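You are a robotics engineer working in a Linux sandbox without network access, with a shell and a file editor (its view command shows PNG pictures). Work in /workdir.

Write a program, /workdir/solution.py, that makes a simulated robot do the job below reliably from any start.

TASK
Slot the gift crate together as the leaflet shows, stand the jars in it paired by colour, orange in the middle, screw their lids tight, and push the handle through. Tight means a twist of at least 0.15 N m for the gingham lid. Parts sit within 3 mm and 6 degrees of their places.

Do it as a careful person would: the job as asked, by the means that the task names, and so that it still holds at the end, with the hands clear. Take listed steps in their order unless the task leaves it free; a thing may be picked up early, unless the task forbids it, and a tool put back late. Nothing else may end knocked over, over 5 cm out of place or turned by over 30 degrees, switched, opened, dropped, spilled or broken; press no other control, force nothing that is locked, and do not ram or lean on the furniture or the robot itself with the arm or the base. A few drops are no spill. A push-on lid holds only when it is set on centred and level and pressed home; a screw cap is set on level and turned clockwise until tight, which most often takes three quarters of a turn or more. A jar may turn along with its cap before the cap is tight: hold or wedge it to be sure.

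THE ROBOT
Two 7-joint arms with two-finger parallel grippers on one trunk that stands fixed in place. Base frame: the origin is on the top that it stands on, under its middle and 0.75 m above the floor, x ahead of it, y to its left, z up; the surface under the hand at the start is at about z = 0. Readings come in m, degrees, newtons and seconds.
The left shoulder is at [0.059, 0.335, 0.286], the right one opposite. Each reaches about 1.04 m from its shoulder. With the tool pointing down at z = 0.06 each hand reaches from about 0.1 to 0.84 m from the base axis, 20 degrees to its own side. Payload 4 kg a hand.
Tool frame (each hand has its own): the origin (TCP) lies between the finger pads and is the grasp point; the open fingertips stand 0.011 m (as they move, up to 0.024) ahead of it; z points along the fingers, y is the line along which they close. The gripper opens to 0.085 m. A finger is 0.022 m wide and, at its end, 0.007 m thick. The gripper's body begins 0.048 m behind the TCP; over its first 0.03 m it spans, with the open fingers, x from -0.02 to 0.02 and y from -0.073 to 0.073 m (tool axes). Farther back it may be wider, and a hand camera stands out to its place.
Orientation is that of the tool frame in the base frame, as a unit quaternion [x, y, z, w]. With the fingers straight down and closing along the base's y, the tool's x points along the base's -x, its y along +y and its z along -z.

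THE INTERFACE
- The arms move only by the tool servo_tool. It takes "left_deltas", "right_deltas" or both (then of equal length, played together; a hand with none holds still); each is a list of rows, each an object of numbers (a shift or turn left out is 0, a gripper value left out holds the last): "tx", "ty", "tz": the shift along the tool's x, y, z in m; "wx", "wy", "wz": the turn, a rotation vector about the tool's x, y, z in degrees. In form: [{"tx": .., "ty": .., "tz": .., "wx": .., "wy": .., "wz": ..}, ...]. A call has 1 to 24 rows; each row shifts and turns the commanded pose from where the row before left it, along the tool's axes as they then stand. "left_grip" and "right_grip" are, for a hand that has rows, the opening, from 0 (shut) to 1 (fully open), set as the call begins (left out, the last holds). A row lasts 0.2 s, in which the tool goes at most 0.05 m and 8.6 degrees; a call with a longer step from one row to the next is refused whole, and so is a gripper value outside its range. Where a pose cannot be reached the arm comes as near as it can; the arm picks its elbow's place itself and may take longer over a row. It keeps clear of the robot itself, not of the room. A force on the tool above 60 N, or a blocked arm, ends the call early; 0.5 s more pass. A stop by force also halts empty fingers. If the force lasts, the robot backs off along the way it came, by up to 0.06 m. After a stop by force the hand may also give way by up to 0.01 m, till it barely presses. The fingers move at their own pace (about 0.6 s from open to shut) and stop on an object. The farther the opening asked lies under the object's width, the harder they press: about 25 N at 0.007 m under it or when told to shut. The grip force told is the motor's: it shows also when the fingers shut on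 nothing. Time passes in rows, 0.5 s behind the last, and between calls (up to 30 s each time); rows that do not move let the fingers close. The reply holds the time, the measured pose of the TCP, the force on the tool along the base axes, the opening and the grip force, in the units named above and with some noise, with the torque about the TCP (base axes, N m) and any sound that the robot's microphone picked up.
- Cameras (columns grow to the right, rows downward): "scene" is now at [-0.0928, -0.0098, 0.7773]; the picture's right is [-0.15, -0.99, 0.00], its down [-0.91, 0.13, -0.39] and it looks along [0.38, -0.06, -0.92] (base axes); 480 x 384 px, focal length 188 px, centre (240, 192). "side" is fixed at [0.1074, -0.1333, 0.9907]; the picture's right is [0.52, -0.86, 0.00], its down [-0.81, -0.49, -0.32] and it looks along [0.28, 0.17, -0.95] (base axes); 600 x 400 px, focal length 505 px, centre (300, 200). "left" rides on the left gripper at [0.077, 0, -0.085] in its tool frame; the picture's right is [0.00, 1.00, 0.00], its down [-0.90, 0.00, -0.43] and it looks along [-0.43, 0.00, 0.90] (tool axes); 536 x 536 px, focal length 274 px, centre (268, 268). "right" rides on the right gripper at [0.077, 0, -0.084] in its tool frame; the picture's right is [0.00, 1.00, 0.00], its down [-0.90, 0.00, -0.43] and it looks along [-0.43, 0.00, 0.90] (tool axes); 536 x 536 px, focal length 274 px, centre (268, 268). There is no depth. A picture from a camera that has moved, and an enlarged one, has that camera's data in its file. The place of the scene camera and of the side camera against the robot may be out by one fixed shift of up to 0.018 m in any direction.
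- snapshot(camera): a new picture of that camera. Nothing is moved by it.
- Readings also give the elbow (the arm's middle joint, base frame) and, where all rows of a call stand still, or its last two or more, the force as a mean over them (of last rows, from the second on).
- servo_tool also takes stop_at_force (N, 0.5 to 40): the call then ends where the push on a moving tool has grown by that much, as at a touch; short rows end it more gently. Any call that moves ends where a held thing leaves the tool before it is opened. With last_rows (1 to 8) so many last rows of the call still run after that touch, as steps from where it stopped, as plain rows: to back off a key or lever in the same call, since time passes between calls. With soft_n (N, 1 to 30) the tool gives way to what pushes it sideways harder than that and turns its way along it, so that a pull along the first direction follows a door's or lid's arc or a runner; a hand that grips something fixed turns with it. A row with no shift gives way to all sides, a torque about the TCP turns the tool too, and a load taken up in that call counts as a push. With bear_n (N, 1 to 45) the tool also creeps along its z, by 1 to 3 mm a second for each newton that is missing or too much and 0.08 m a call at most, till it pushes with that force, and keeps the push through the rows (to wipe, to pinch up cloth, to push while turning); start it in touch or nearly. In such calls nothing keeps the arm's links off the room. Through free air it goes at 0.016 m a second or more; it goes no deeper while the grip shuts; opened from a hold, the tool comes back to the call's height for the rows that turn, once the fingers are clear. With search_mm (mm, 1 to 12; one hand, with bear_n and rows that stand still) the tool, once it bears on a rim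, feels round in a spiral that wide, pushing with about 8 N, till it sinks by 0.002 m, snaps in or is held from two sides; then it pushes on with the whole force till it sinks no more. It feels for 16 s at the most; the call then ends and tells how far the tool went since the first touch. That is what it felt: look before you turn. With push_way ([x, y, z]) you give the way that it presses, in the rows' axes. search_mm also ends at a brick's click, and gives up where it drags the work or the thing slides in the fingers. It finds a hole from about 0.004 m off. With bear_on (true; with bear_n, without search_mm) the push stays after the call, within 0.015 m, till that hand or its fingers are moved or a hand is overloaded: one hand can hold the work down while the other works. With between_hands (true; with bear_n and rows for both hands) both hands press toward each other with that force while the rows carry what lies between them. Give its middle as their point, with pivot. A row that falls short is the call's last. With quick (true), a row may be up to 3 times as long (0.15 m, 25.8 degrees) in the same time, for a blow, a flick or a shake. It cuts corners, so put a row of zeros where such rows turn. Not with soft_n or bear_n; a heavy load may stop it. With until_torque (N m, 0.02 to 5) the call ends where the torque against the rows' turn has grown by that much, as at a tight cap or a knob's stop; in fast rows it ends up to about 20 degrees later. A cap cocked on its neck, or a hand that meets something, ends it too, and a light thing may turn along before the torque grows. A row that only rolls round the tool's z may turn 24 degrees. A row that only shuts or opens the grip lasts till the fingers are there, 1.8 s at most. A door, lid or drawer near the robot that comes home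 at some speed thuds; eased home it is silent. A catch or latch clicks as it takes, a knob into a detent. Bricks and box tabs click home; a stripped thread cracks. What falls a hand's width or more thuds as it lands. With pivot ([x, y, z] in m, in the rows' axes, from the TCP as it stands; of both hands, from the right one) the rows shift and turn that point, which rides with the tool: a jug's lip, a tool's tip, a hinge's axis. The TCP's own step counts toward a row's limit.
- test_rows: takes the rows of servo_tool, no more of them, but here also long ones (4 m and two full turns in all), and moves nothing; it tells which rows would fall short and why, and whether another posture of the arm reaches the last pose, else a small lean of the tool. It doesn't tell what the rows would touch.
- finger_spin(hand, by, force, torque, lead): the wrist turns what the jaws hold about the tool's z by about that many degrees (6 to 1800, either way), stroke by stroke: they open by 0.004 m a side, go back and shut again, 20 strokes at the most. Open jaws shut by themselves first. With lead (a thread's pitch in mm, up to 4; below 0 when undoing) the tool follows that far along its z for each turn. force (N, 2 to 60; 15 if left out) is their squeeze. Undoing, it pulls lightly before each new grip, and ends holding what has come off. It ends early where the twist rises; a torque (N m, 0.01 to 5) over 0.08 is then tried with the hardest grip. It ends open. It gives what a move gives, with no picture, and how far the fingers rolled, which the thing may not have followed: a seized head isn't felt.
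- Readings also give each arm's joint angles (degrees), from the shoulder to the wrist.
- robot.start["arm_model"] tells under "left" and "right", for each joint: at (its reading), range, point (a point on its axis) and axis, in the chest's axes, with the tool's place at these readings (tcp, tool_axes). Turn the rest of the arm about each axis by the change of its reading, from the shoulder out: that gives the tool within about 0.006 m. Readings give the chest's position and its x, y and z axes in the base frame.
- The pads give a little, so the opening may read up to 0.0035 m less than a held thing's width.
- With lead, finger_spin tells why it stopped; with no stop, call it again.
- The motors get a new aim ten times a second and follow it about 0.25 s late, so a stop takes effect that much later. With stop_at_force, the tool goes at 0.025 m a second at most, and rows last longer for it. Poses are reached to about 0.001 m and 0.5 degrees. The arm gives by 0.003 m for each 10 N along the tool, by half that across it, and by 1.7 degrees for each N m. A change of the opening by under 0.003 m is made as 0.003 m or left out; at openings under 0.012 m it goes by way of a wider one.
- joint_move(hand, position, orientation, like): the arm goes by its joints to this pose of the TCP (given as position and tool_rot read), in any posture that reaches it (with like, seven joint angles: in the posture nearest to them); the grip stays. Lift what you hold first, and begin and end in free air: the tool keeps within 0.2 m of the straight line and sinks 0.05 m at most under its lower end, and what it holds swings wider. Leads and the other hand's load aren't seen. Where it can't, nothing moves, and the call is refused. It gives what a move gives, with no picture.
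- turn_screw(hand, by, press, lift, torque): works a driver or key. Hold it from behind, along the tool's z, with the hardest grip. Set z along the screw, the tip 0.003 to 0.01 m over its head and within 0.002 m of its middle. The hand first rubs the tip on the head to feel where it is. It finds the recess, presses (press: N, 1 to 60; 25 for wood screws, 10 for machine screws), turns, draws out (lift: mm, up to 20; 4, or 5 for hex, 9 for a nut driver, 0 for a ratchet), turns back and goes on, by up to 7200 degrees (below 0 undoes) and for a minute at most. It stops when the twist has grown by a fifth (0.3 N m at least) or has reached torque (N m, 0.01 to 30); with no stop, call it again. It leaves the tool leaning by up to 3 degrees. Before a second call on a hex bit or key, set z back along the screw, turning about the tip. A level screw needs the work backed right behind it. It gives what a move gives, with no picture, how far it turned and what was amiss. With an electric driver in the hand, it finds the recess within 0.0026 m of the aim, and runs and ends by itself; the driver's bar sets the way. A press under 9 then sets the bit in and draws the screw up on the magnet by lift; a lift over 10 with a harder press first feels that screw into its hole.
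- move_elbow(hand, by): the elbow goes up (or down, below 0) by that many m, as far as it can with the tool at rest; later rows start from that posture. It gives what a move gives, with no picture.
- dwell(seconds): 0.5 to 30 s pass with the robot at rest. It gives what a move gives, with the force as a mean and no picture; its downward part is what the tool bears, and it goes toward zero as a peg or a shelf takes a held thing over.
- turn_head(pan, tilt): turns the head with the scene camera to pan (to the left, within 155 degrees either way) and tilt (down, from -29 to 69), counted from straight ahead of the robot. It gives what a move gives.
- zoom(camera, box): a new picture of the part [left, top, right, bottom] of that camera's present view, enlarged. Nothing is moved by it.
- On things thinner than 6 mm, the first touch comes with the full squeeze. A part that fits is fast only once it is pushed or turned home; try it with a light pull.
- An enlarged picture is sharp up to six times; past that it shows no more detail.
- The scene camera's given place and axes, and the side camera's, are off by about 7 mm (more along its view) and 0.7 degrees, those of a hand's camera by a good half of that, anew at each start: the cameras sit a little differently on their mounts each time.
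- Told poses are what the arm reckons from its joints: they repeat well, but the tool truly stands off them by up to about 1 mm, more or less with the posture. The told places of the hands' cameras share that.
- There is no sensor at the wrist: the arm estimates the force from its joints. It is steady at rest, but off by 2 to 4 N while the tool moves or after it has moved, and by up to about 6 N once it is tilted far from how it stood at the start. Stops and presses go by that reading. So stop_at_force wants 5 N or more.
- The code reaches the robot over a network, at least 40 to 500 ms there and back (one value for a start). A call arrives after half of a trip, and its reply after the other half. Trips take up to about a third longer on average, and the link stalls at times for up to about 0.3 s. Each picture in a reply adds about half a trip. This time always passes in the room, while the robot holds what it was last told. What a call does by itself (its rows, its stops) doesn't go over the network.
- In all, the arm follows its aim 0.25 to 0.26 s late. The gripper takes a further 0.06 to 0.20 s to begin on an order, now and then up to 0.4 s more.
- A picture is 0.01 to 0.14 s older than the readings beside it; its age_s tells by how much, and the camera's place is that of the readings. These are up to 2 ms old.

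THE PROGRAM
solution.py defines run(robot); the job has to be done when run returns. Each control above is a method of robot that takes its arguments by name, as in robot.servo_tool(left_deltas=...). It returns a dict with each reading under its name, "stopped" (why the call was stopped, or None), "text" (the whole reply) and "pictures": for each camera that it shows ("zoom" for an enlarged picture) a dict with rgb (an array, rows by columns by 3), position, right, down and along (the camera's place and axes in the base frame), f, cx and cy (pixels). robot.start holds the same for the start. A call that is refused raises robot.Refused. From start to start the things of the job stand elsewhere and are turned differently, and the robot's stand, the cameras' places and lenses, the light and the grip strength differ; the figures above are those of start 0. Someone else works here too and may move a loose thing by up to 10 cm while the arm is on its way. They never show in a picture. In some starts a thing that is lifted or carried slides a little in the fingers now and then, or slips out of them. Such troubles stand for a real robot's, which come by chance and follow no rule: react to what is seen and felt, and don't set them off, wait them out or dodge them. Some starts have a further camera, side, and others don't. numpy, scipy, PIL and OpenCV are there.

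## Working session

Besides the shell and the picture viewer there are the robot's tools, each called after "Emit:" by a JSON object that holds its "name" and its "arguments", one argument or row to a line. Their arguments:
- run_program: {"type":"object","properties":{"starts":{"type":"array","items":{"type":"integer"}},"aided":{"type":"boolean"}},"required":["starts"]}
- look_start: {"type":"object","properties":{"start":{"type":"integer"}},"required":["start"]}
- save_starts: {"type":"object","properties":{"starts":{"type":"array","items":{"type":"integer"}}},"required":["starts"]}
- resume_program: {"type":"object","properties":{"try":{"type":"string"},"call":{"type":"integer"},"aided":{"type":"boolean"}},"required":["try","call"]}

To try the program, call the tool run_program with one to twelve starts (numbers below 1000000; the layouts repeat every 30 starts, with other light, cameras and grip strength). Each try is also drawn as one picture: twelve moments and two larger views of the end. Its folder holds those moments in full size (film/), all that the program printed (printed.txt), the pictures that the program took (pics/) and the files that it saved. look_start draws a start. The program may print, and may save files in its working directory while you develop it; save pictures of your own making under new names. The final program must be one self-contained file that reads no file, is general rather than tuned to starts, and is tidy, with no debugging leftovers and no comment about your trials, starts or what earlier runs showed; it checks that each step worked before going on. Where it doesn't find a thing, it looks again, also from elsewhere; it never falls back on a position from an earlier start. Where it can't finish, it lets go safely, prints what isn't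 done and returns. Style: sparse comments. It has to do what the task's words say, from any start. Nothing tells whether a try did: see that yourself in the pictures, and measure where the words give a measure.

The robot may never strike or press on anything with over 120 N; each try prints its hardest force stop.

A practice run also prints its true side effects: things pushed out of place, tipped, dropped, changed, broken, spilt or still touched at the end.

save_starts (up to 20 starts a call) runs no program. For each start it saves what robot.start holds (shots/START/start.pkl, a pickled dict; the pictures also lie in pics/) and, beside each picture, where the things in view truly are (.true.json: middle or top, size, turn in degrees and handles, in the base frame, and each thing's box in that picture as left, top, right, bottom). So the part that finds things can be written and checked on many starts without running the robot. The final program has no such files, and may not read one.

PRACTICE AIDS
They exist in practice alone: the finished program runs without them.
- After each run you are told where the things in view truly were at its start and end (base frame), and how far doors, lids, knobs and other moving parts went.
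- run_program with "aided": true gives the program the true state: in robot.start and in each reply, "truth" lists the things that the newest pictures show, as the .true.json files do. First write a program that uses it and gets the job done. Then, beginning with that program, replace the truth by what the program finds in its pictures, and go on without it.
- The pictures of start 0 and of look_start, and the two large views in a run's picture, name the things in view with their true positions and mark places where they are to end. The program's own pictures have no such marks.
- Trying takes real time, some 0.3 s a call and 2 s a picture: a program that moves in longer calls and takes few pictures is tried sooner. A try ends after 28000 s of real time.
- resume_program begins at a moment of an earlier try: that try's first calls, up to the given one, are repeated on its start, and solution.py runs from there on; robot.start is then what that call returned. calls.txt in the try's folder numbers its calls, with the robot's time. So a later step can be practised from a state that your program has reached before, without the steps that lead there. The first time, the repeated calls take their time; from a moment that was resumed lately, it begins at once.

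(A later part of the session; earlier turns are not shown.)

```bash
cd /workdir; wc -l src/*.py tools/*.py; ls runs | tail -30; cat src/a_geom.py
```

```text
   428 src/a_geom.py
   199 src/b_fit.py
    51 src/base0.py
   541 src/c_find.py
   181 src/d_arm.py
    81 src/dev_motion.py
   165 src/e_plan.py
   833 src/f_job.py
    18 src/run_hand.py
    26 src/run_survey.py
   118 src/z_debug.py
    11 tools/build.py
    33 tools/calib.py
    26 tools/calib2.py
    26 tools/cases.py
    28 tools/colstat.py
    23 tools/cover.py
    32 tools/det.py
    48 tools/dev.py
    50 tools/dims.py
    61 tools/e1.py
     3 tools/ed.py
    13 tools/fk.py
    17 tools/lidv.py
    17 tools/mem.py
    15 tools/mont.py
    58 tools/off.py
    29 tools/rum.py
    11 tools/slides.py
    17 tools/stock.py
    22 tools/t1.py
     9 tools/t2.py
    14 tools/t3.py
    22 tools/util.py
  3226 total
031_start0
031_start11
031_start13
031_start2
031_start3
031_start5
031_start6
031_start8
031_start9
032_start2
033_start1
033_start12
033_start15
033_start16
033_start17
033_start18
033_start20
033_start21
033_start4
033_start41
034_start10
034_start19
034_start22
034_start23
034_start24
034_start25
034_start26
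034_start27
034_start29
034_start8
from contextlib import suppress
from functools import cached_property, lru_cache
from itertools import product

import cv2
import numpy as np
from scipy.optimize import least_squares
from scipy.spatial import ConvexHull
from scipy.spatial.transform import Rotation

MM = 1e-3
DOWN = np.diag([-1.0, 1.0, -1.0])
UP = np.array([0.0, 0.0, 1.0])
MAT = 9 * MM
LEAD, THREAD, TIGHT = 4.5 * MM, 180, 0.15
LID_WIDTH, LID_RELEASE = 42 * MM, 48 * MM
SURE = 0.55


class Trouble(Exception):
    pass


# ---------------------------------------------------------------- geometry

def rot(axis, degrees):
    R, angle, k = np.eye(3), np.radians(degrees), 'xyz'.index(axis)
    R[k - 2, k - 2] = R[k - 1, k - 1] = np.cos(angle)
    R[k - 1, k - 2], R[k - 2, k - 1] = np.sin(angle), -np.sin(angle)
    return R


def spin(vector):
    return Rotation.from_rotvec(vector).as_matrix()


def spin_of(R):
    return Rotation.from_matrix(R).as_rotvec()


def pose(p=(0, 0, 0), R=np.eye(3)):
    T = np.eye(4)
    T[:3, :3], T[:3, 3] = R, p
    return T


def inverse(T):
    return pose(-T[:3, :3].T @ T[:3, 3], T[:3, :3].T)


def apply(T, points):
    return np.asarray(points, float) @ T[:3, :3].T + T[:3, 3]


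def unit(v):
    return v / np.maximum(np.linalg.norm(v, axis=-1, keepdims=True), 1e-12)


def wrap(angle, period=360.0):
    return (angle + period / 2) % period - period / 2


def heading(v):
    return np.degrees(np.arctan2(v[1], v[0]))


def angle_between(a, b):
    return np.degrees(np.arccos(np.clip(unit(a) @ unit(b), -1, 1)))


def swing(a, b):
    """The shortest turn from one direction to another."""
    return spin(unit(np.cross(a, b)) * np.radians(angle_between(a, b)))


def facing(yaw, lean_x=0.0, lean_y=0.0):
    return spin(np.radians([lean_x, lean_y, 0])) @ rot('z', yaw) @ DOWN


def frame_of(stance):
    return pose(stance[:3], facing(*stance[3:]))


def angles_of(R, near):
    lean = unit(np.cross(R[:, 2], UP)) * angle_between(R[:, 2], -UP)
    return np.r_[near + wrap(heading(spin(-np.radians(lean)) @ -R[:, 0]) - near), lean[:2]]


def apart(A, B):
    """The distance and the angle between two poses."""
    cosine = (np.trace(A[:3, :3].T @ B[:3, :3]) - 1) / 2
    return np.linalg.norm(A[:3, 3] - B[:3, 3]), np.degrees(np.arccos(np.clip(cosine, -1, 1)))


def close_to(A, B, distance, degrees):
    return all(np.less(apart(A, B), (distance, degrees)))


def shifted(T, shift, R=np.eye(3)):
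    """A pose moved along the base's axes and turned about its own origin."""
    return pose(T[:3, 3] + shift, R @ T[:3, :3])


def x_up(T):
    """The pose turned about its z so that its x points as far up as it can."""
    return T @ pose(R=rot('z', heading(T[2, :2])))


class Solid:
    """A union of convex pieces, each given by its corners."""

    def __init__(self, pieces):
        self.pieces = [np.asarray(piece, float) for piece in pieces]
        self.planes = [np.unique(ConvexHull(piece).equations.round(7), axis=0) for piece in self.pieces]
        self.corners = np.vstack(self.pieces)
        self.reach = np.linalg.norm(self.corners, axis=1).max()

    @cached_property
    def skin(self):
        """Points along the edges of the pieces."""
        points = []
        for piece in self.pieces:
            for a, b in {(min(i, j), max(i, j)) for face in ConvexHull(piece).simplices for i, j in zip(face, np.roll(face, 1))}:
                points.append(np.linspace(piece[a], piece[b], min(int(np.linalg.norm(piece[a] - piece[b]) / 0.005), 30) + 2))
        points = np.vstack(points)
        return points[np.unique(np.round(points / 0.002), axis=0, return_index=True)[1]]

    def distance(self, points):
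        return np.min([(points @ eq[:, :3].T + eq[:, 3]).max(1) for eq in self.planes], axis=0)

    def hides(self, points, eye, grow):
        hidden = np.zeros(len(points), bool)
        for eq in self.planes:
            at_point = points @ eq[:, :3].T + eq[:, 3] - grow
            slope = eq[:, :3] @ eye + eq[:, 3] - grow - at_point
            cross = -at_point / np.where(np.abs(slope) < 1e-12, 1e-12, slope)
            enter = np.where(slope <= -1e-12, cross, 0).max(1)
            leave = np.where(slope > -1e-12, cross, 1).min(1)
            hidden |= np.maximum(enter, 0) < np.minimum(leave, 1)
        return hidden


def gap(a, A, b, B, within):
    """The distance between two posed solids, as far as it is less than within."""
    pairs = [(a, b, inverse(B) @ A), (b, a, inverse(A) @ B)]
    for one, other, T in pairs:
        corners = apply(T, one.corners)
        if (corners.min(0) > other.corners.max(0) + within).any() or (corners.max(0) < other.corners.min(0) - within).any():
            return within
    least = within
    for one, other, T in pairs:
        points = apply(T, one.skin)
        points = points[((points > other.corners.min(0) - within) & (points < other.corners.max(0) + within)).all(1)]
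        least = other.distance(points).min(initial=least)
    return least


def extrude(polygon, thickness):
    return np.array([(x, y, z) for y in (-thickness / 2, thickness / 2) for x, z in polygon], float)


def box(x, y, z):
    return np.array([(a, b, c) for a in x for b in y for c in z], float)


def panel(x0, x1, z0, z1, top=0.0, bottom=0.0):
    lower = [(x0, z0 + bottom), (x0 + bottom, z0), (x1 - bottom, z0), (x1, z0 + bottom)]
    upper = [(x1, z1 - top), (x1 - top, z1), (x0 + top, z1), (x0, z1 - top)]
    return (lower if bottom else lower[1:3]) + (upper if top else upper[1:3])


def both_sides(polygon):
    return [polygon, [(-x, z) for x, z in reversed(polygon)]]


def ring(radius, z, count=32):
    a = np.arange(count) * 2 * np.pi / count
    return np.c_[radius * np.cos(a), radius * np.sin(a), np.full(count, z)]


def rounded_square(half, corner, z, count=32):
    circle = ring(1.15 * half, 0, count)
    core = np.clip(circle, corner - half, half - corner)
    return core + corner * unit(circle - core) + [0, 0, z]


class Plate(Solid):
    """A flat part: x along it, y through it, z up, origin in its middle. Outlines are in mm, anticlockwise."""

    def __init__(self, name, polygons, thickness=8.0, hole=None):
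        every = np.vstack(polygons)
        centre = (every.min(0) + every.max(0)) / 2
        polygons = [(np.array(p, float) - centre) * MM for p in polygons]
        self.name, self.thickness, self.tint = name, thickness * MM, shade
        self.length, self.height = np.ptp(every, axis=0) * MM
        self.turns = [np.eye(3), rot('z', 180)]
        super().__init__([extrude(p, self.thickness) for p in polygons])
        rows = []
        across = np.array([0.0, 1.0, 0.0])
        for polygon in polygons:
            a = np.insert(polygon, 1, 0, axis=1)
            b = np.roll(a, -1, axis=0)
            span = np.linalg.norm(b - a, axis=1)
            way = unit(b - a)
            out = np.cross(across, way)
            for k in range(len(a)):
                line = a[k] + np.outer(np.arange(0.25 * MM, span[k], 0.5 * MM), way[k])
                free = np.r_[0, self.distance(line + 0.3 * MM * out[k]) > 0, 0]
                for i, j in np.flatnonzero(np.diff(free)).reshape(-1, 2):
                    size = (j - i) * 0.5 * MM
                    count = int(np.ceil(size / (9 * MM)))
                    for n in range(count * (size > 3 * MM)):
                        middle = a[k] + way[k] * (i * 0.5 * MM + size * (n + 0.5) / count)
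                        for s in (-1, 1):
                            rows.append([*(middle + across * s * self.thickness / 2), *(way[k] * size / count * 0.35),
                                         *(across * s), *out[k], 20 * MM, self.thickness])
                beside = [a[k] + 0.5 * MM * way[k] + 0.3 * MM * out[k], a[k] - 0.5 * MM * way[k - 1] + 0.3 * MM * out[k - 1]]
                if (self.distance(np.array(beside)) > 0).all():
                    rows.append([*a[k], *(across * self.thickness * 0.3), *out[k - 1], *out[k], span[k - 1], span[k]])
        if hole:
            self.hole = np.array([0, 0, (hole[0] - centre[1]) * MM])
            for out in ring(1, 0, 12)[:, [0, 2, 1]]:
                for s in (-1, 1):
                    rows.append([*(self.hole + out * hole[1] * MM + across * s * self.thickness / 2),
                                 *(np.cross(across, out) * MM), *(across * s), *(across * s), 20 * MM, -20 * MM])
        rows = np.array(rows)
        self.middles, self.halves = rows[:, :3], rows[:, 3:6]
        self.normals, self.widths = rows[:, 6:12].reshape(-1, 2, 3), rows[:, 12:]
        lengthwise = np.abs(unit(self.halves)[:, 0]) > 0.9
        self.groups = np.where(lengthwise, self.middles[:, 2] > 0, 3 + np.round(self.middles[:, 0] / self.length * 2 * 0.7))

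    def edges(self, view, T):
        """Visible edge stubs: middles, half lengths, the sign of the tint's step (0 for any) and groups."""
        eye = apply(inverse(T), view.eye)
        sight = eye - self.middles
        cosine = np.einsum('nkj,nj->nk', self.normals, unit(sight))
        pixels = self.widths * cosine * view.f / np.linalg.norm(sight, axis=1)[:, None]
        outline = (pixels.max(1) > 0) & (pixels.min(1) <= 0) & (cosine.max(1) > 0)
        crease = (pixels.min(1) > 2.5) & (np.einsum('nj,nj->n', *self.normals.transpose(1, 0, 2)) < 0.9)
        keep = np.flatnonzero(outline | crease)
        keep = keep[~self.hides(self.middles[keep], eye, -0.05 * MM)]
        return apply(T, self.middles[keep]), self.halves[keep] @ T[:3, :3].T, np.zeros(len(keep)), self.groups[keep]


def stubs(a, b, sign, group, sides=(UP, UP)):
    """Edge stubs along lines, in mm: middle, half length, sign, group and two ways that must both point to the eye."""
    counts = np.ceil(np.linalg.norm(b - a, axis=1) / 9).astype(int)
    line = np.repeat(np.arange(len(a)), counts)
    steps = (b - a)[line] / counts[line, None]
    middles = a[line] + steps * (np.arange(len(line)) - np.searchsorted(line, line) + 0.5)[:, None]
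    rest = (np.broadcast_to(column, (len(a), width))[line] for column, width in zip((sign, group, *sides), (1, 1, 3, 3)))
    return np.hstack([middles * MM, steps * 0.35 * MM, *rest])


def loop(points, sign, group, way, radial=0):
    """Stubs round a closed line that shows from one way; with radial, only on its near (1) or far (-1) side."""
    following = np.roll(points, -1, axis=0)
    return stubs(points, following, sign, group, (way, 1.5 * radial * unit((points + following) * [1, 1, 0]) if radial else way))


def checks(size, radius, z):
    """Stubs of a gingham pattern with a corner in the middle."""
    k, j = np.array([(k, j) for k in range(-6, 7) for j in range(-6, 6) if (j + k) % 2 and np.hypot(k, j + 0.5) * size < radius]).T
    a, b = (np.c_[k * size, (j + part) * size, np.full(len(k), z)] for part in (0.07, 0.93))
    sign = (1 - 2 * (k % 2))[:, None]
    return [stubs(a, b, sign, 2), stubs(b[:, [1, 0, 2]], a[:, [1, 0, 2]], sign, 3)]


class Round(Solid):
    """A turned part about z, origin in its middle, seen by its silhouette and by marks on it. Sizes in mm."""

    def __init__(self, name, pieces, tint, sign=0, marks=(), folds=1):
        super().__init__([piece * MM for piece in pieces])
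        self.name, self.tint, self.sign, self.marks = name, tint, sign, np.vstack([np.zeros((0, 14)), *marks])
        self.height = np.ptp(self.corners[:, 2])
        self.turns = [rot('z', 360 * k / folds) for k in range(folds)]

    def silhouette(self, view, T, corners):
        order = cv2.convexHull(view.project(apply(T, corners)).astype(np.float32), clockwise=True, returnPoints=False)[:, 0]
        return corners[order] / MM, corners[np.roll(order, -1)] / MM

    def showing(self, marks, eye):
        sight = unit(eye - marks[:, :3])
        return marks[np.minimum((sight * marks[:, 8:11]).sum(1), (sight * marks[:, 11:]).sum(1)) > 0.3]

    def lines(self, view, T, eye):
        a, b = self.silhouette(view, T, self.corners)
        ends = np.sign(a[:, 2:]) * (np.abs(a - b)[:, 2:] < 9) * (self.height > 0.1)
        return np.vstack([self.showing(self.marks, eye), stubs(a, b, self.sign, 5 + ends)])

    def edges(self, view, T):
        rows = self.lines(view, T, apply(inverse(T), view.eye))
        return apply(T, rows[:, :3]), rows[:, 3:6] @ T[:3, :3].T, rows[:, 6], rows[:, 7]


class Jar(Round):
    """Clear glass. From above it shows by the top of the jam, from elsewhere also by the jam's outline and the labels."""

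    def __init__(self):
        neck, shoulder, foot = ring(16.55, 21.4, 24), rounded_square(20.5, 7, 10), rounded_square(20.5, 7, -21.5)
        body = np.vstack([rounded_square(22, 7.5, z, 16) for z in (-26, 11)] + [ring(18, 16, 16)])
        super().__init__('jar', [body, np.vstack([ring(18, 16, 16), ring(18, 26, 16)])], shade, 0,
                         [loop(neck, 0, 0, UP), loop(shoulder, 0, 1, UP), loop(foot, 0, 3, -UP)], folds=4)
        self.jam = np.vstack([neck, shoulder, foot]) * MM
        self.collar = Solid([np.vstack([ring(18.5, 14, 16), ring(18.5, 20, 16)]) * MM])
        label = box((22,), (-12, 12), (-8, 4))[[0, 1, 3, 2]]
        self.labels = np.vstack([loop(label @ R.T, 0, 2, R[:, 0]) for R in self.turns])

    def lines(self, view, T, eye):
        rows = self.showing(self.marks, eye)
        if unit(eye)[2] > 0:
            rows = rows[~self.collar.hides(rows[:, :3], eye, 0)]
        if unit(eye)[2] > 0.6:
            return rows
        a, b = self.silhouette(view, T, self.jam)
        real = (a[:, 2] > 15) == (b[:, 2] > 15)
        return np.vstack([rows, self.showing(self.labels, eye), stubs(a[real], b[real], 0, 5)])


def shade(rgb):
    lab = cv2.cvtColor(cv2.GaussianBlur(rgb, (0, 0), 0.6) / 255, cv2.COLOR_RGB2Lab)
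    return lab * np.float32([1.0, 1.3, 1.3])


def doubled(lab):
    """Edge strength as a vector at twice the angle of the step, so that both senses add up."""
    gx, gy = cv2.Sobel(lab, -1, 0, 1, scale=0.25), cv2.Sobel(lab, -1, 1, 0, scale=0.25)
    xx, yy, xy = (cv2.transform(p, np.ones((1, 3))) for p in (gx * gx, gy * gy, gx * gy))
    return np.dstack([xx - yy, 2 * xy]) / (xx + yy + 30)[..., None]


def redness(rgb):
    r, g, b = cv2.split(cv2.GaussianBlur(rgb, (0, 0), 0.6))
    return 0.15 * np.maximum((r - g) - 1.2 * np.abs(g - b), -20)


def rosiness(rgb):
    """Red against white, with faint detail lifted, as under a glare."""
    r, g, _ = cv2.split(cv2.GaussianBlur(rgb, (0, 0), 0.6))
    rosy = 45 * (r - g) / (r + g + 20)
    detail = rosy - cv2.GaussianBlur(rosy, (0, 0), 3)
    return rosy + detail * np.clip(4 / (cv2.GaussianBlur(np.abs(detail), (0, 0), 2) + 0.01) - 1, 0, 8)


def reddish(rgb):
    return cv2.morphologyEx(np.clip(redness(rgb), 0, 1), cv2.MORPH_CLOSE, np.ones((5, 5)))


def chequered(rgb):
    green = rgb[..., 1]
    return cv2.GaussianBlur(np.abs(green - cv2.GaussianBlur(green, (0, 0), 2)), (0, 0), 1.5) > 7


def hue_mask(low, high, saturation, value=(0.1, 2.0)):
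    def mask(rgb):
        h, s, v = cv2.split(cv2.cvtColor(cv2.GaussianBlur(rgb, (0, 0), 0.8) / 255, cv2.COLOR_RGB2HSV))
        return ((h - low) % 360 <= high - low) & (s >= saturation[0]) & (s < saturation[1]) & (v > value[0]) & (v < value[1])
    return mask


GREEN, BLUE, FELT = hue_mask(65, 165, (0.1, 0.55)), hue_mask(175, 240, (0.1, 0.7)), hue_mask(175, 240, (0.2, 0.7))
WHITE, VIVID = hue_mask(0, 360, (0, 0.17), (0.45, 2.0)), hue_mask(0, 360, (0.6, 2))
JAMS = {'cherry': hue_mask(-20, 12, (0.5, 2)), 'apricot': hue_mask(14, 45, (0.35, 2)), 'grape': hue_mask(245, 320, (0.3, 2))}

END = Plate('end', [panel(-20, 20, 0, 11, bottom=1.5), panel(-70, 70, 11, 30),
                    *both_sides(panel(60.5, 70, 30, 49, top=1.5)),
                    [(-51.5, 30), (51.5, 30), (51.5, 49), (17.3, 104), (-17.3, 104), (-51.5, 49)],
                    [(-17.3, 104), (17.3, 104), (16, 118.7), (11, 124.2), (4, 126), (-4, 126), (-11, 124.2), (-16, 118.7)]],
            hole=(111, 6.5))
SIDE = Plate('side', [panel(-98, 98, 19, 38), panel(-79.5, 79.5, 0, 19, bottom=1.5),
                      *both_sides(panel(88.5, 98, 0, 19, bottom=1.5))])
LONG = Plate('long divider', [panel(-79, 79, 0, 15), panel(-23.5, 23.5, 15, 30, top=1.5),
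                              *both_sides(panel(32.5, 79, 15, 30, top=1.5))])
SHORT = Plate('short divider', [panel(-51, 51, 15, 30), *both_sides(panel(4.5, 51, 0, 15, bottom=1.5))])
BASE = Plate('base', [panel(-79.5, 79.5, -70, 70), *both_sides(panel(88.5, 100, -70, 70)),
                      *both_sides(panel(79.5, 88.5, 20.5, 70)), *both_sides(panel(79.5, 88.5, -70, -20.5))], 12.0)

JAR = Jar()
LID = Round('lid', [np.vstack([ring(21.3, -5.5, 24), ring(21.3, 3.7, 24), ring(20, 5.5, 24)])], redness, 1,
            [loop(ring(19.65, 5.5, 24), -1, 0, UP, 1)], folds=24)
HOLLOW = Round('lid', [LID.corners / MM], shade, 0, [loop(ring(18.8, -5.5, 24), 0, 0, -UP, -1), loop(ring(21.4, -5.5, 24), 0, 1, -UP, 1)])
GINGHAM = Round('lid', [LID.corners / MM], rosiness, 1, checks(3.25, 18, 5.5))
HANDLE = Round('handle', [np.vstack([ring(r, z * s, 16) for r, z in ((6, 98.5), (5, 99.5)) for s in (-1, 1)])], shade)


# ---------------------------------------------------------------- gripper

def linkage(opening):
    """The finger's joint (y, z in mm, tool frame) for an opening in m."""
    y = opening / 2 / MM + 7.6
    return y, -77.0 + np.sqrt(57.15 ** 2 - (y - 12.7) ** 2)


def tip_reach(opening):
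    return (linkage(opening)[1] + 44.6) * MM


def bar(a, b, radius, half_width):
    disc = ring(radius, 0, 8)[:, :2]
    return np.array([(x, y, z) for x in (-half_width, half_width) for y, z in np.vstack([disc + a, disc + b])])


@lru_cache(None)
def gripper_at(millimetres, whole):
    inner = millimetres / 2
    y, z = linkage(millimetres * MM)
    tip = z + 44.6
    swing = np.arcsin((y - 12.7) / 57.15)
    knuckle = np.array([30.6, -82.5]) + 31.7 * np.array([np.sin(swing + 0.97), np.cos(swing + 0.97)])
    outer = np.array([y + 17.7, z - 6.2])
    finger = [box((-11, 11), (inner, inner + 6.5), (tip - 37.5, tip)),
              box((-7.5, 7.5), (inner + 6.5, inner + 12.8), (z, tip - 6.3)),
              bar((y, z), outer, 6.2, 13.5), bar(outer, knuckle, 6.2, 13.5), bar(knuckle, (30.6, -82.5), 7, 6),
              bar((y, z), (12.7, -77), 6.2, 13.5), bar((0.7 * y + 3.8, 0.7 * z - 23), (12.7, -77), 6.2, 19.5)]
    palm = np.vstack([box((-15, 15), (-21, 21), (-47, -48)), box((-15, 15), (-42, 42), (-78, -100))])
    behind = [np.vstack([ring(39, -95, 12), ring(39, -150, 12)]), np.vstack([ring(52, -150, 12), ring(52, -340, 12)]),
              box((-56, -29), (-13, 13), (-135, -79)), box((60, 96), (-15, 15), (-116, -79)),
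              box((35, 70), (-8, 8), (-122, -98)), box((0, 75), (-48, 48), (-182, -150))]
    return Solid([p * MM for p in finger + [p * [1, -1, 1] for p in finger] + [palm] + behind * whole])


def fingers(opening):
    """The part of a hand that its own camera sees."""
    return gripper_at(round(opening / MM), False)


def hand(opening):
    return gripper_at(round(opening / MM), True)
```

```bash
cd /workdir; cat src/b_fit.py
```

```text
# ---------------------------------------------------------------- pictures and model fitting

class Mount:
    """How a hand camera truly sits, relative to where it is told to be, and its white balance."""

    def __init__(self):
        self.error, self.gain = np.eye(4), np.ones(3, np.float32)


def camera_pose(picture):
    axes = np.array([picture['right'], picture['down'], picture['along']], float).T
    return pose(picture['position'], Rotation.from_matrix(axes).as_matrix())


class View:
    def __init__(self, picture, mount, tool, opening, blockers=()):
        self.rgb = np.ascontiguousarray(picture['rgb'][..., :3])
        self.told = camera_pose(picture)
        self.f, self.centre = picture['f'], np.array([picture['cx'], picture['cy']]) - 0.5
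        self.size = np.array(self.rgb.shape[1::-1])
        self.mount, self.tool, self.opening, self.blockers = mount, tool, opening, blockers

    @property
    def frame(self):
        return self.told @ self.mount.error

    @property
    def eye(self):
        return self.frame[:3, 3]

    def move(self, T):
        """Correct the place that the picture was taken from."""
        self.told, self.tool = T @ self.told, T @ self.tool

    def project(self, points):
        local = apply(inverse(self.frame), points)
        return self.centre + self.f * local[..., :2] / np.maximum(local[..., 2:], 1e-3)

    def on_level(self, pixels, z):
        rays = np.insert((np.asarray(pixels, float) - self.centre) / self.f, 2, 1, axis=-1) @ self.frame[:3, :3].T
        return self.eye + rays * (z - self.eye[2]) / np.minimum(rays[..., 2:], -1e-3)

    def sees(self, points, others=(), border=4):
        pixels = self.project(points)
        seen = ((pixels > border) & (pixels < self.size - 1 - border)).all(1)
        solids = [(fingers(self.opening), self.tool, 0.8 * MM)] + [(s, T, 1.5 * MM) for s, T in self.blockers]
        for solid, T, grow in solids + [(s, T, -0.2 * MM) for s, T in others]:
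            if seen.any():
                back = inverse(T)
                seen[seen] = ~solid.hides(apply(back, points[seen]), apply(back, self.eye), grow)
        return seen

    @cached_property
    def uncovered(self):
        """1 where the picture shows the room rather than the gripper."""
        mask = np.zeros(self.rgb.shape[:2], np.uint8)
        mask[2:-2, 2:-2] = 1
        for piece in fingers(self.opening).pieces:
            cv2.fillConvexPoly(mask, cv2.convexHull(self.project(apply(self.tool, piece)).astype(np.int32)), 0)
        return cv2.erode(mask, np.ones((9, 9)))

    def sharpness(self, points):
        """Pixels to the millimetre on a level surface at these points."""
        sight = self.eye - points
        return self.f * MM * np.maximum(sight[..., 2], 0) / (sight ** 2).sum(-1)

    def layer(self, tint):
        return tinted(self, tint, *self.mount.gain)


@lru_cache(12)
def tinted(view, tint, *gain):
    return tint(view.rgb.astype(np.float32) * np.float32(gain)).astype(np.float32).reshape(*view.rgb.shape[:2], -1)


def sample(image, pixels):
    maps = pixels.reshape(len(pixels), -1, 2).astype(np.float32)
    values = cv2.remap(image, maps, None, cv2.INTER_LINEAR, borderMode=cv2.BORDER_REPLICATE)
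    return values.reshape(*pixels.shape[:-1], -1)


def find_edges(view, model, T, reach, others=()):
    """Match the model's visible edges to the picture within reach pixels."""
    points, halves, sign, group = model.edges(view, T)
    if len(points):
        along = (view.project(points + halves) - view.project(points - halves)) / 2
        keep = view.sees(points, others) & (np.linalg.norm(along, axis=1) > 0.5)
        points, along, sign, group = points[keep], along[keep], sign[keep], group[keep]
    if not len(points):
        return None
    pixels = view.project(points)
    normal = unit(along[:, ::-1] * [1, -1])
    steps = np.arange(-np.ceil(reach * 2) - 2, np.ceil(reach * 2) + 3) / 2
    grid = (pixels[:, None, None] + steps[:, None, None] * normal[:, None, None]
            + np.linspace(-1, 1, 5)[:, None] * along[:, None, None])
    profile = sample(view.layer(model.tint), grid).mean(2)
    slope = profile[:, 2:] - profile[:, :-2]
    strength = np.where(sign[:, None] == 0, np.linalg.norm(slope, axis=2), slope[..., 0] * sign[:, None])
    left, middle, right = strength[:, :-2], strength[:, 1:-1], strength[:, 2:]
    offsets = steps[2:-2]
    merit = np.where((middle >= left) & (middle > right), np.sqrt(np.maximum(middle, 0)), 0)
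    best = np.argmax(merit * np.exp(-0.7 * (offsets / reach) ** 2), axis=1)
    rows = np.arange(len(points))
    a, b, c = left[rows, best], middle[rows, best], right[rows, best]
    shift = offsets[best] + 0.25 * np.clip((a - c) / np.minimum(a - 2 * b + c, -1e-6), -1, 1)
    weight = np.clip((merit[rows, best] ** 2 - 0.7) / 2.5, 0, 1)
    return dict(points=points, normal=normal, target=pixels + shift[:, None] * normal, shift=shift, weight=weight,
                group=group, brighter=np.tanh(slope[rows, best + 1, 0] / 4))


def fit(model, T, views, free, reach=(6, 4, 2.5, 1.5, 1.5), others=(), axes=np.eye(3), mount=None):
    """Refine a pose on edges. free: expected error along and about the axes, in mm and degrees.

    Bright faces bloom into dark ones by some part of a pixel, which is fitted along, as is the seat of a given mount.
    Returns the pose and the share of edges that agree with it."""
    sigma = np.maximum(np.r_[np.array(free[:3]) * MM, np.radians(free[3:]), 0.6], 1e-7)
    if mount:
        sigma = np.r_[sigma, [5 * MM] * 3, [0.01] * 3]
    start, T, bloom = T, T.copy(), 0.0
    for pixels in reach:
        found = [(view, find_edges(view, model, T, pixels, others)) for view in views]
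        found = [(view, e, apply(inverse(T), e['points'])) for view, e in found if e]
        if not found:
            return T, 0.0
        for _ in range(3):
            state = np.r_[(T[:3, 3] - start[:3, 3]) @ axes, spin_of(T[:3, :3] @ start[:3, :3].T) @ axes, bloom]
            if mount:
                state = np.r_[state, mount.error[:3, 3], spin_of(mount.error[:3, :3])]
            normal, push = np.diag(sigma ** -2), -state / sigma ** 2
            for view, e, local in found:
                frame, points = view.frame, apply(T, local)
                seen = apply(inverse(frame), points)
                miss = ((view.project(points) - e['target']) * e['normal']).sum(1) - bloom * e['brighter']
                pull = np.c_[e['normal'], -(e['normal'] * seen[:, :2]).sum(1) / seen[:, 2]] * view.f / seen[:, 2:]
                world = pull @ frame[:3, :3].T
                J = np.c_[world @ axes, np.cross(points - T[:3, 3], world) @ axes, -e['brighter']]
                if mount:
                    J = np.c_[J, -pull, -np.cross(seen, pull)]
                weight = e['weight'] / (1 + (miss / (0.3 * pixels)) ** 2) ** 2 / (0.4 * pixels) ** 2
                normal, push = normal + J.T @ (J * weight[:, None]), push - J.T @ (miss * weight)
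            step = np.linalg.solve(normal, push)
            T, bloom = pose(T[:3, 3] + axes @ step[:3], spin(axes @ step[3:6]) @ T[:3, :3]), bloom + step[6]
            if mount:
                mount.error = mount.error @ pose(step[7:10], spin(step[10:]))
    return T, agreement(model, T, views, others)


def best_fit(model, T, views, free, others=(), axes=np.eye(3), enough=0.8):
    """A fit that also tries poses round about as long as the agreement is less than enough."""
    def fit_from(start):
        return fit(model, start, views, free, (5, 4, 3, 2, 1.5, 1.5), others, axes)

    best = fit_from(T)
    nudges = [(k, sign * free[k]) for k in range(6) for sign in (-1, 1) if free[k] > 1.5]
    for _ in range(3):
        if best[1] >= enough or not nudges:
            break
        better = max((fit_from(shifted(best[0], axes[:, k] * size * MM) if k < 3 else
                               shifted(best[0], 0, spin(axes[:, k - 3] * np.radians(size)))) for k, size in nudges),
                     key=lambda found: found[1])
        if better[1] < best[1] + 0.02:
            break
        best = better
    return best


def agreement(model, T, views, others=()):
    """How well the pictures bear out the model's edges, 0 to 1. Every group of edges has a say."""
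    found = [e for e in (find_edges(view, model, T, 2.0, others) for view in views) if e]
    if not found:
        return 0.0
    marks = np.concatenate([e['weight'] * np.exp(-0.5 * e['shift'] ** 2) for e in found])
    groups = np.concatenate([e['group'] for e in found])
    means = [(marks[groups == g].sum() + 0.5) / (np.sum(groups == g) + 1) for g in np.unique(groups)]
    return np.exp(np.mean(np.log(means))) * min(1, len(marks) / 12)


def weave(view, T, others=()):
    """How far the checks on a lid are turned against its pose, within a quarter turn."""
    grid = np.mgrid[-16:17, -16:17].reshape(2, -1).T * MM
    grid = np.insert(grid[np.hypot(*grid.T) < 16.5 * MM], 2, LID.height / 2, axis=1)
    grid = grid[view.sees(apply(T, grid), others)]
    if len(grid) < 200 or unit(view.eye - T[:3, 3]) @ T[:3, 2] < 0.35:
        return None
    values = sample(view.layer(redness), view.project(apply(T, grid)))[:, 0]
    along = grid @ ring(1, 0, 240)[:120].T
    waves = [np.abs((values - values.mean()) @ np.exp(2j * np.pi * along / period)) for period in np.arange(5.6, 7.5, 0.3) * MM]
    return wrap(1.5 * np.argmax(np.reshape(np.max(waves, axis=0), (2, 60)).prod(0)), 90)


def fit_checks(T, views, free, others=(), axes=np.eye(3), turns=(0, 90, 180, 270)):
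    """Fit a lid by its checks, which may lie four ways round unless its turn is known."""
    yaw = next((yaw for yaw in (weave(view, T, others) for view in views) if yaw is not None), None)
    if yaw is None:
        return T, 0.0
    return max((fit(GINGHAM, T @ pose(R=rot('z', yaw + turn)), views, free, (5, 4, 3, 2, 1.5, 1.5), others, axes)
                for turn in turns), key=lambda found: found[1])
```

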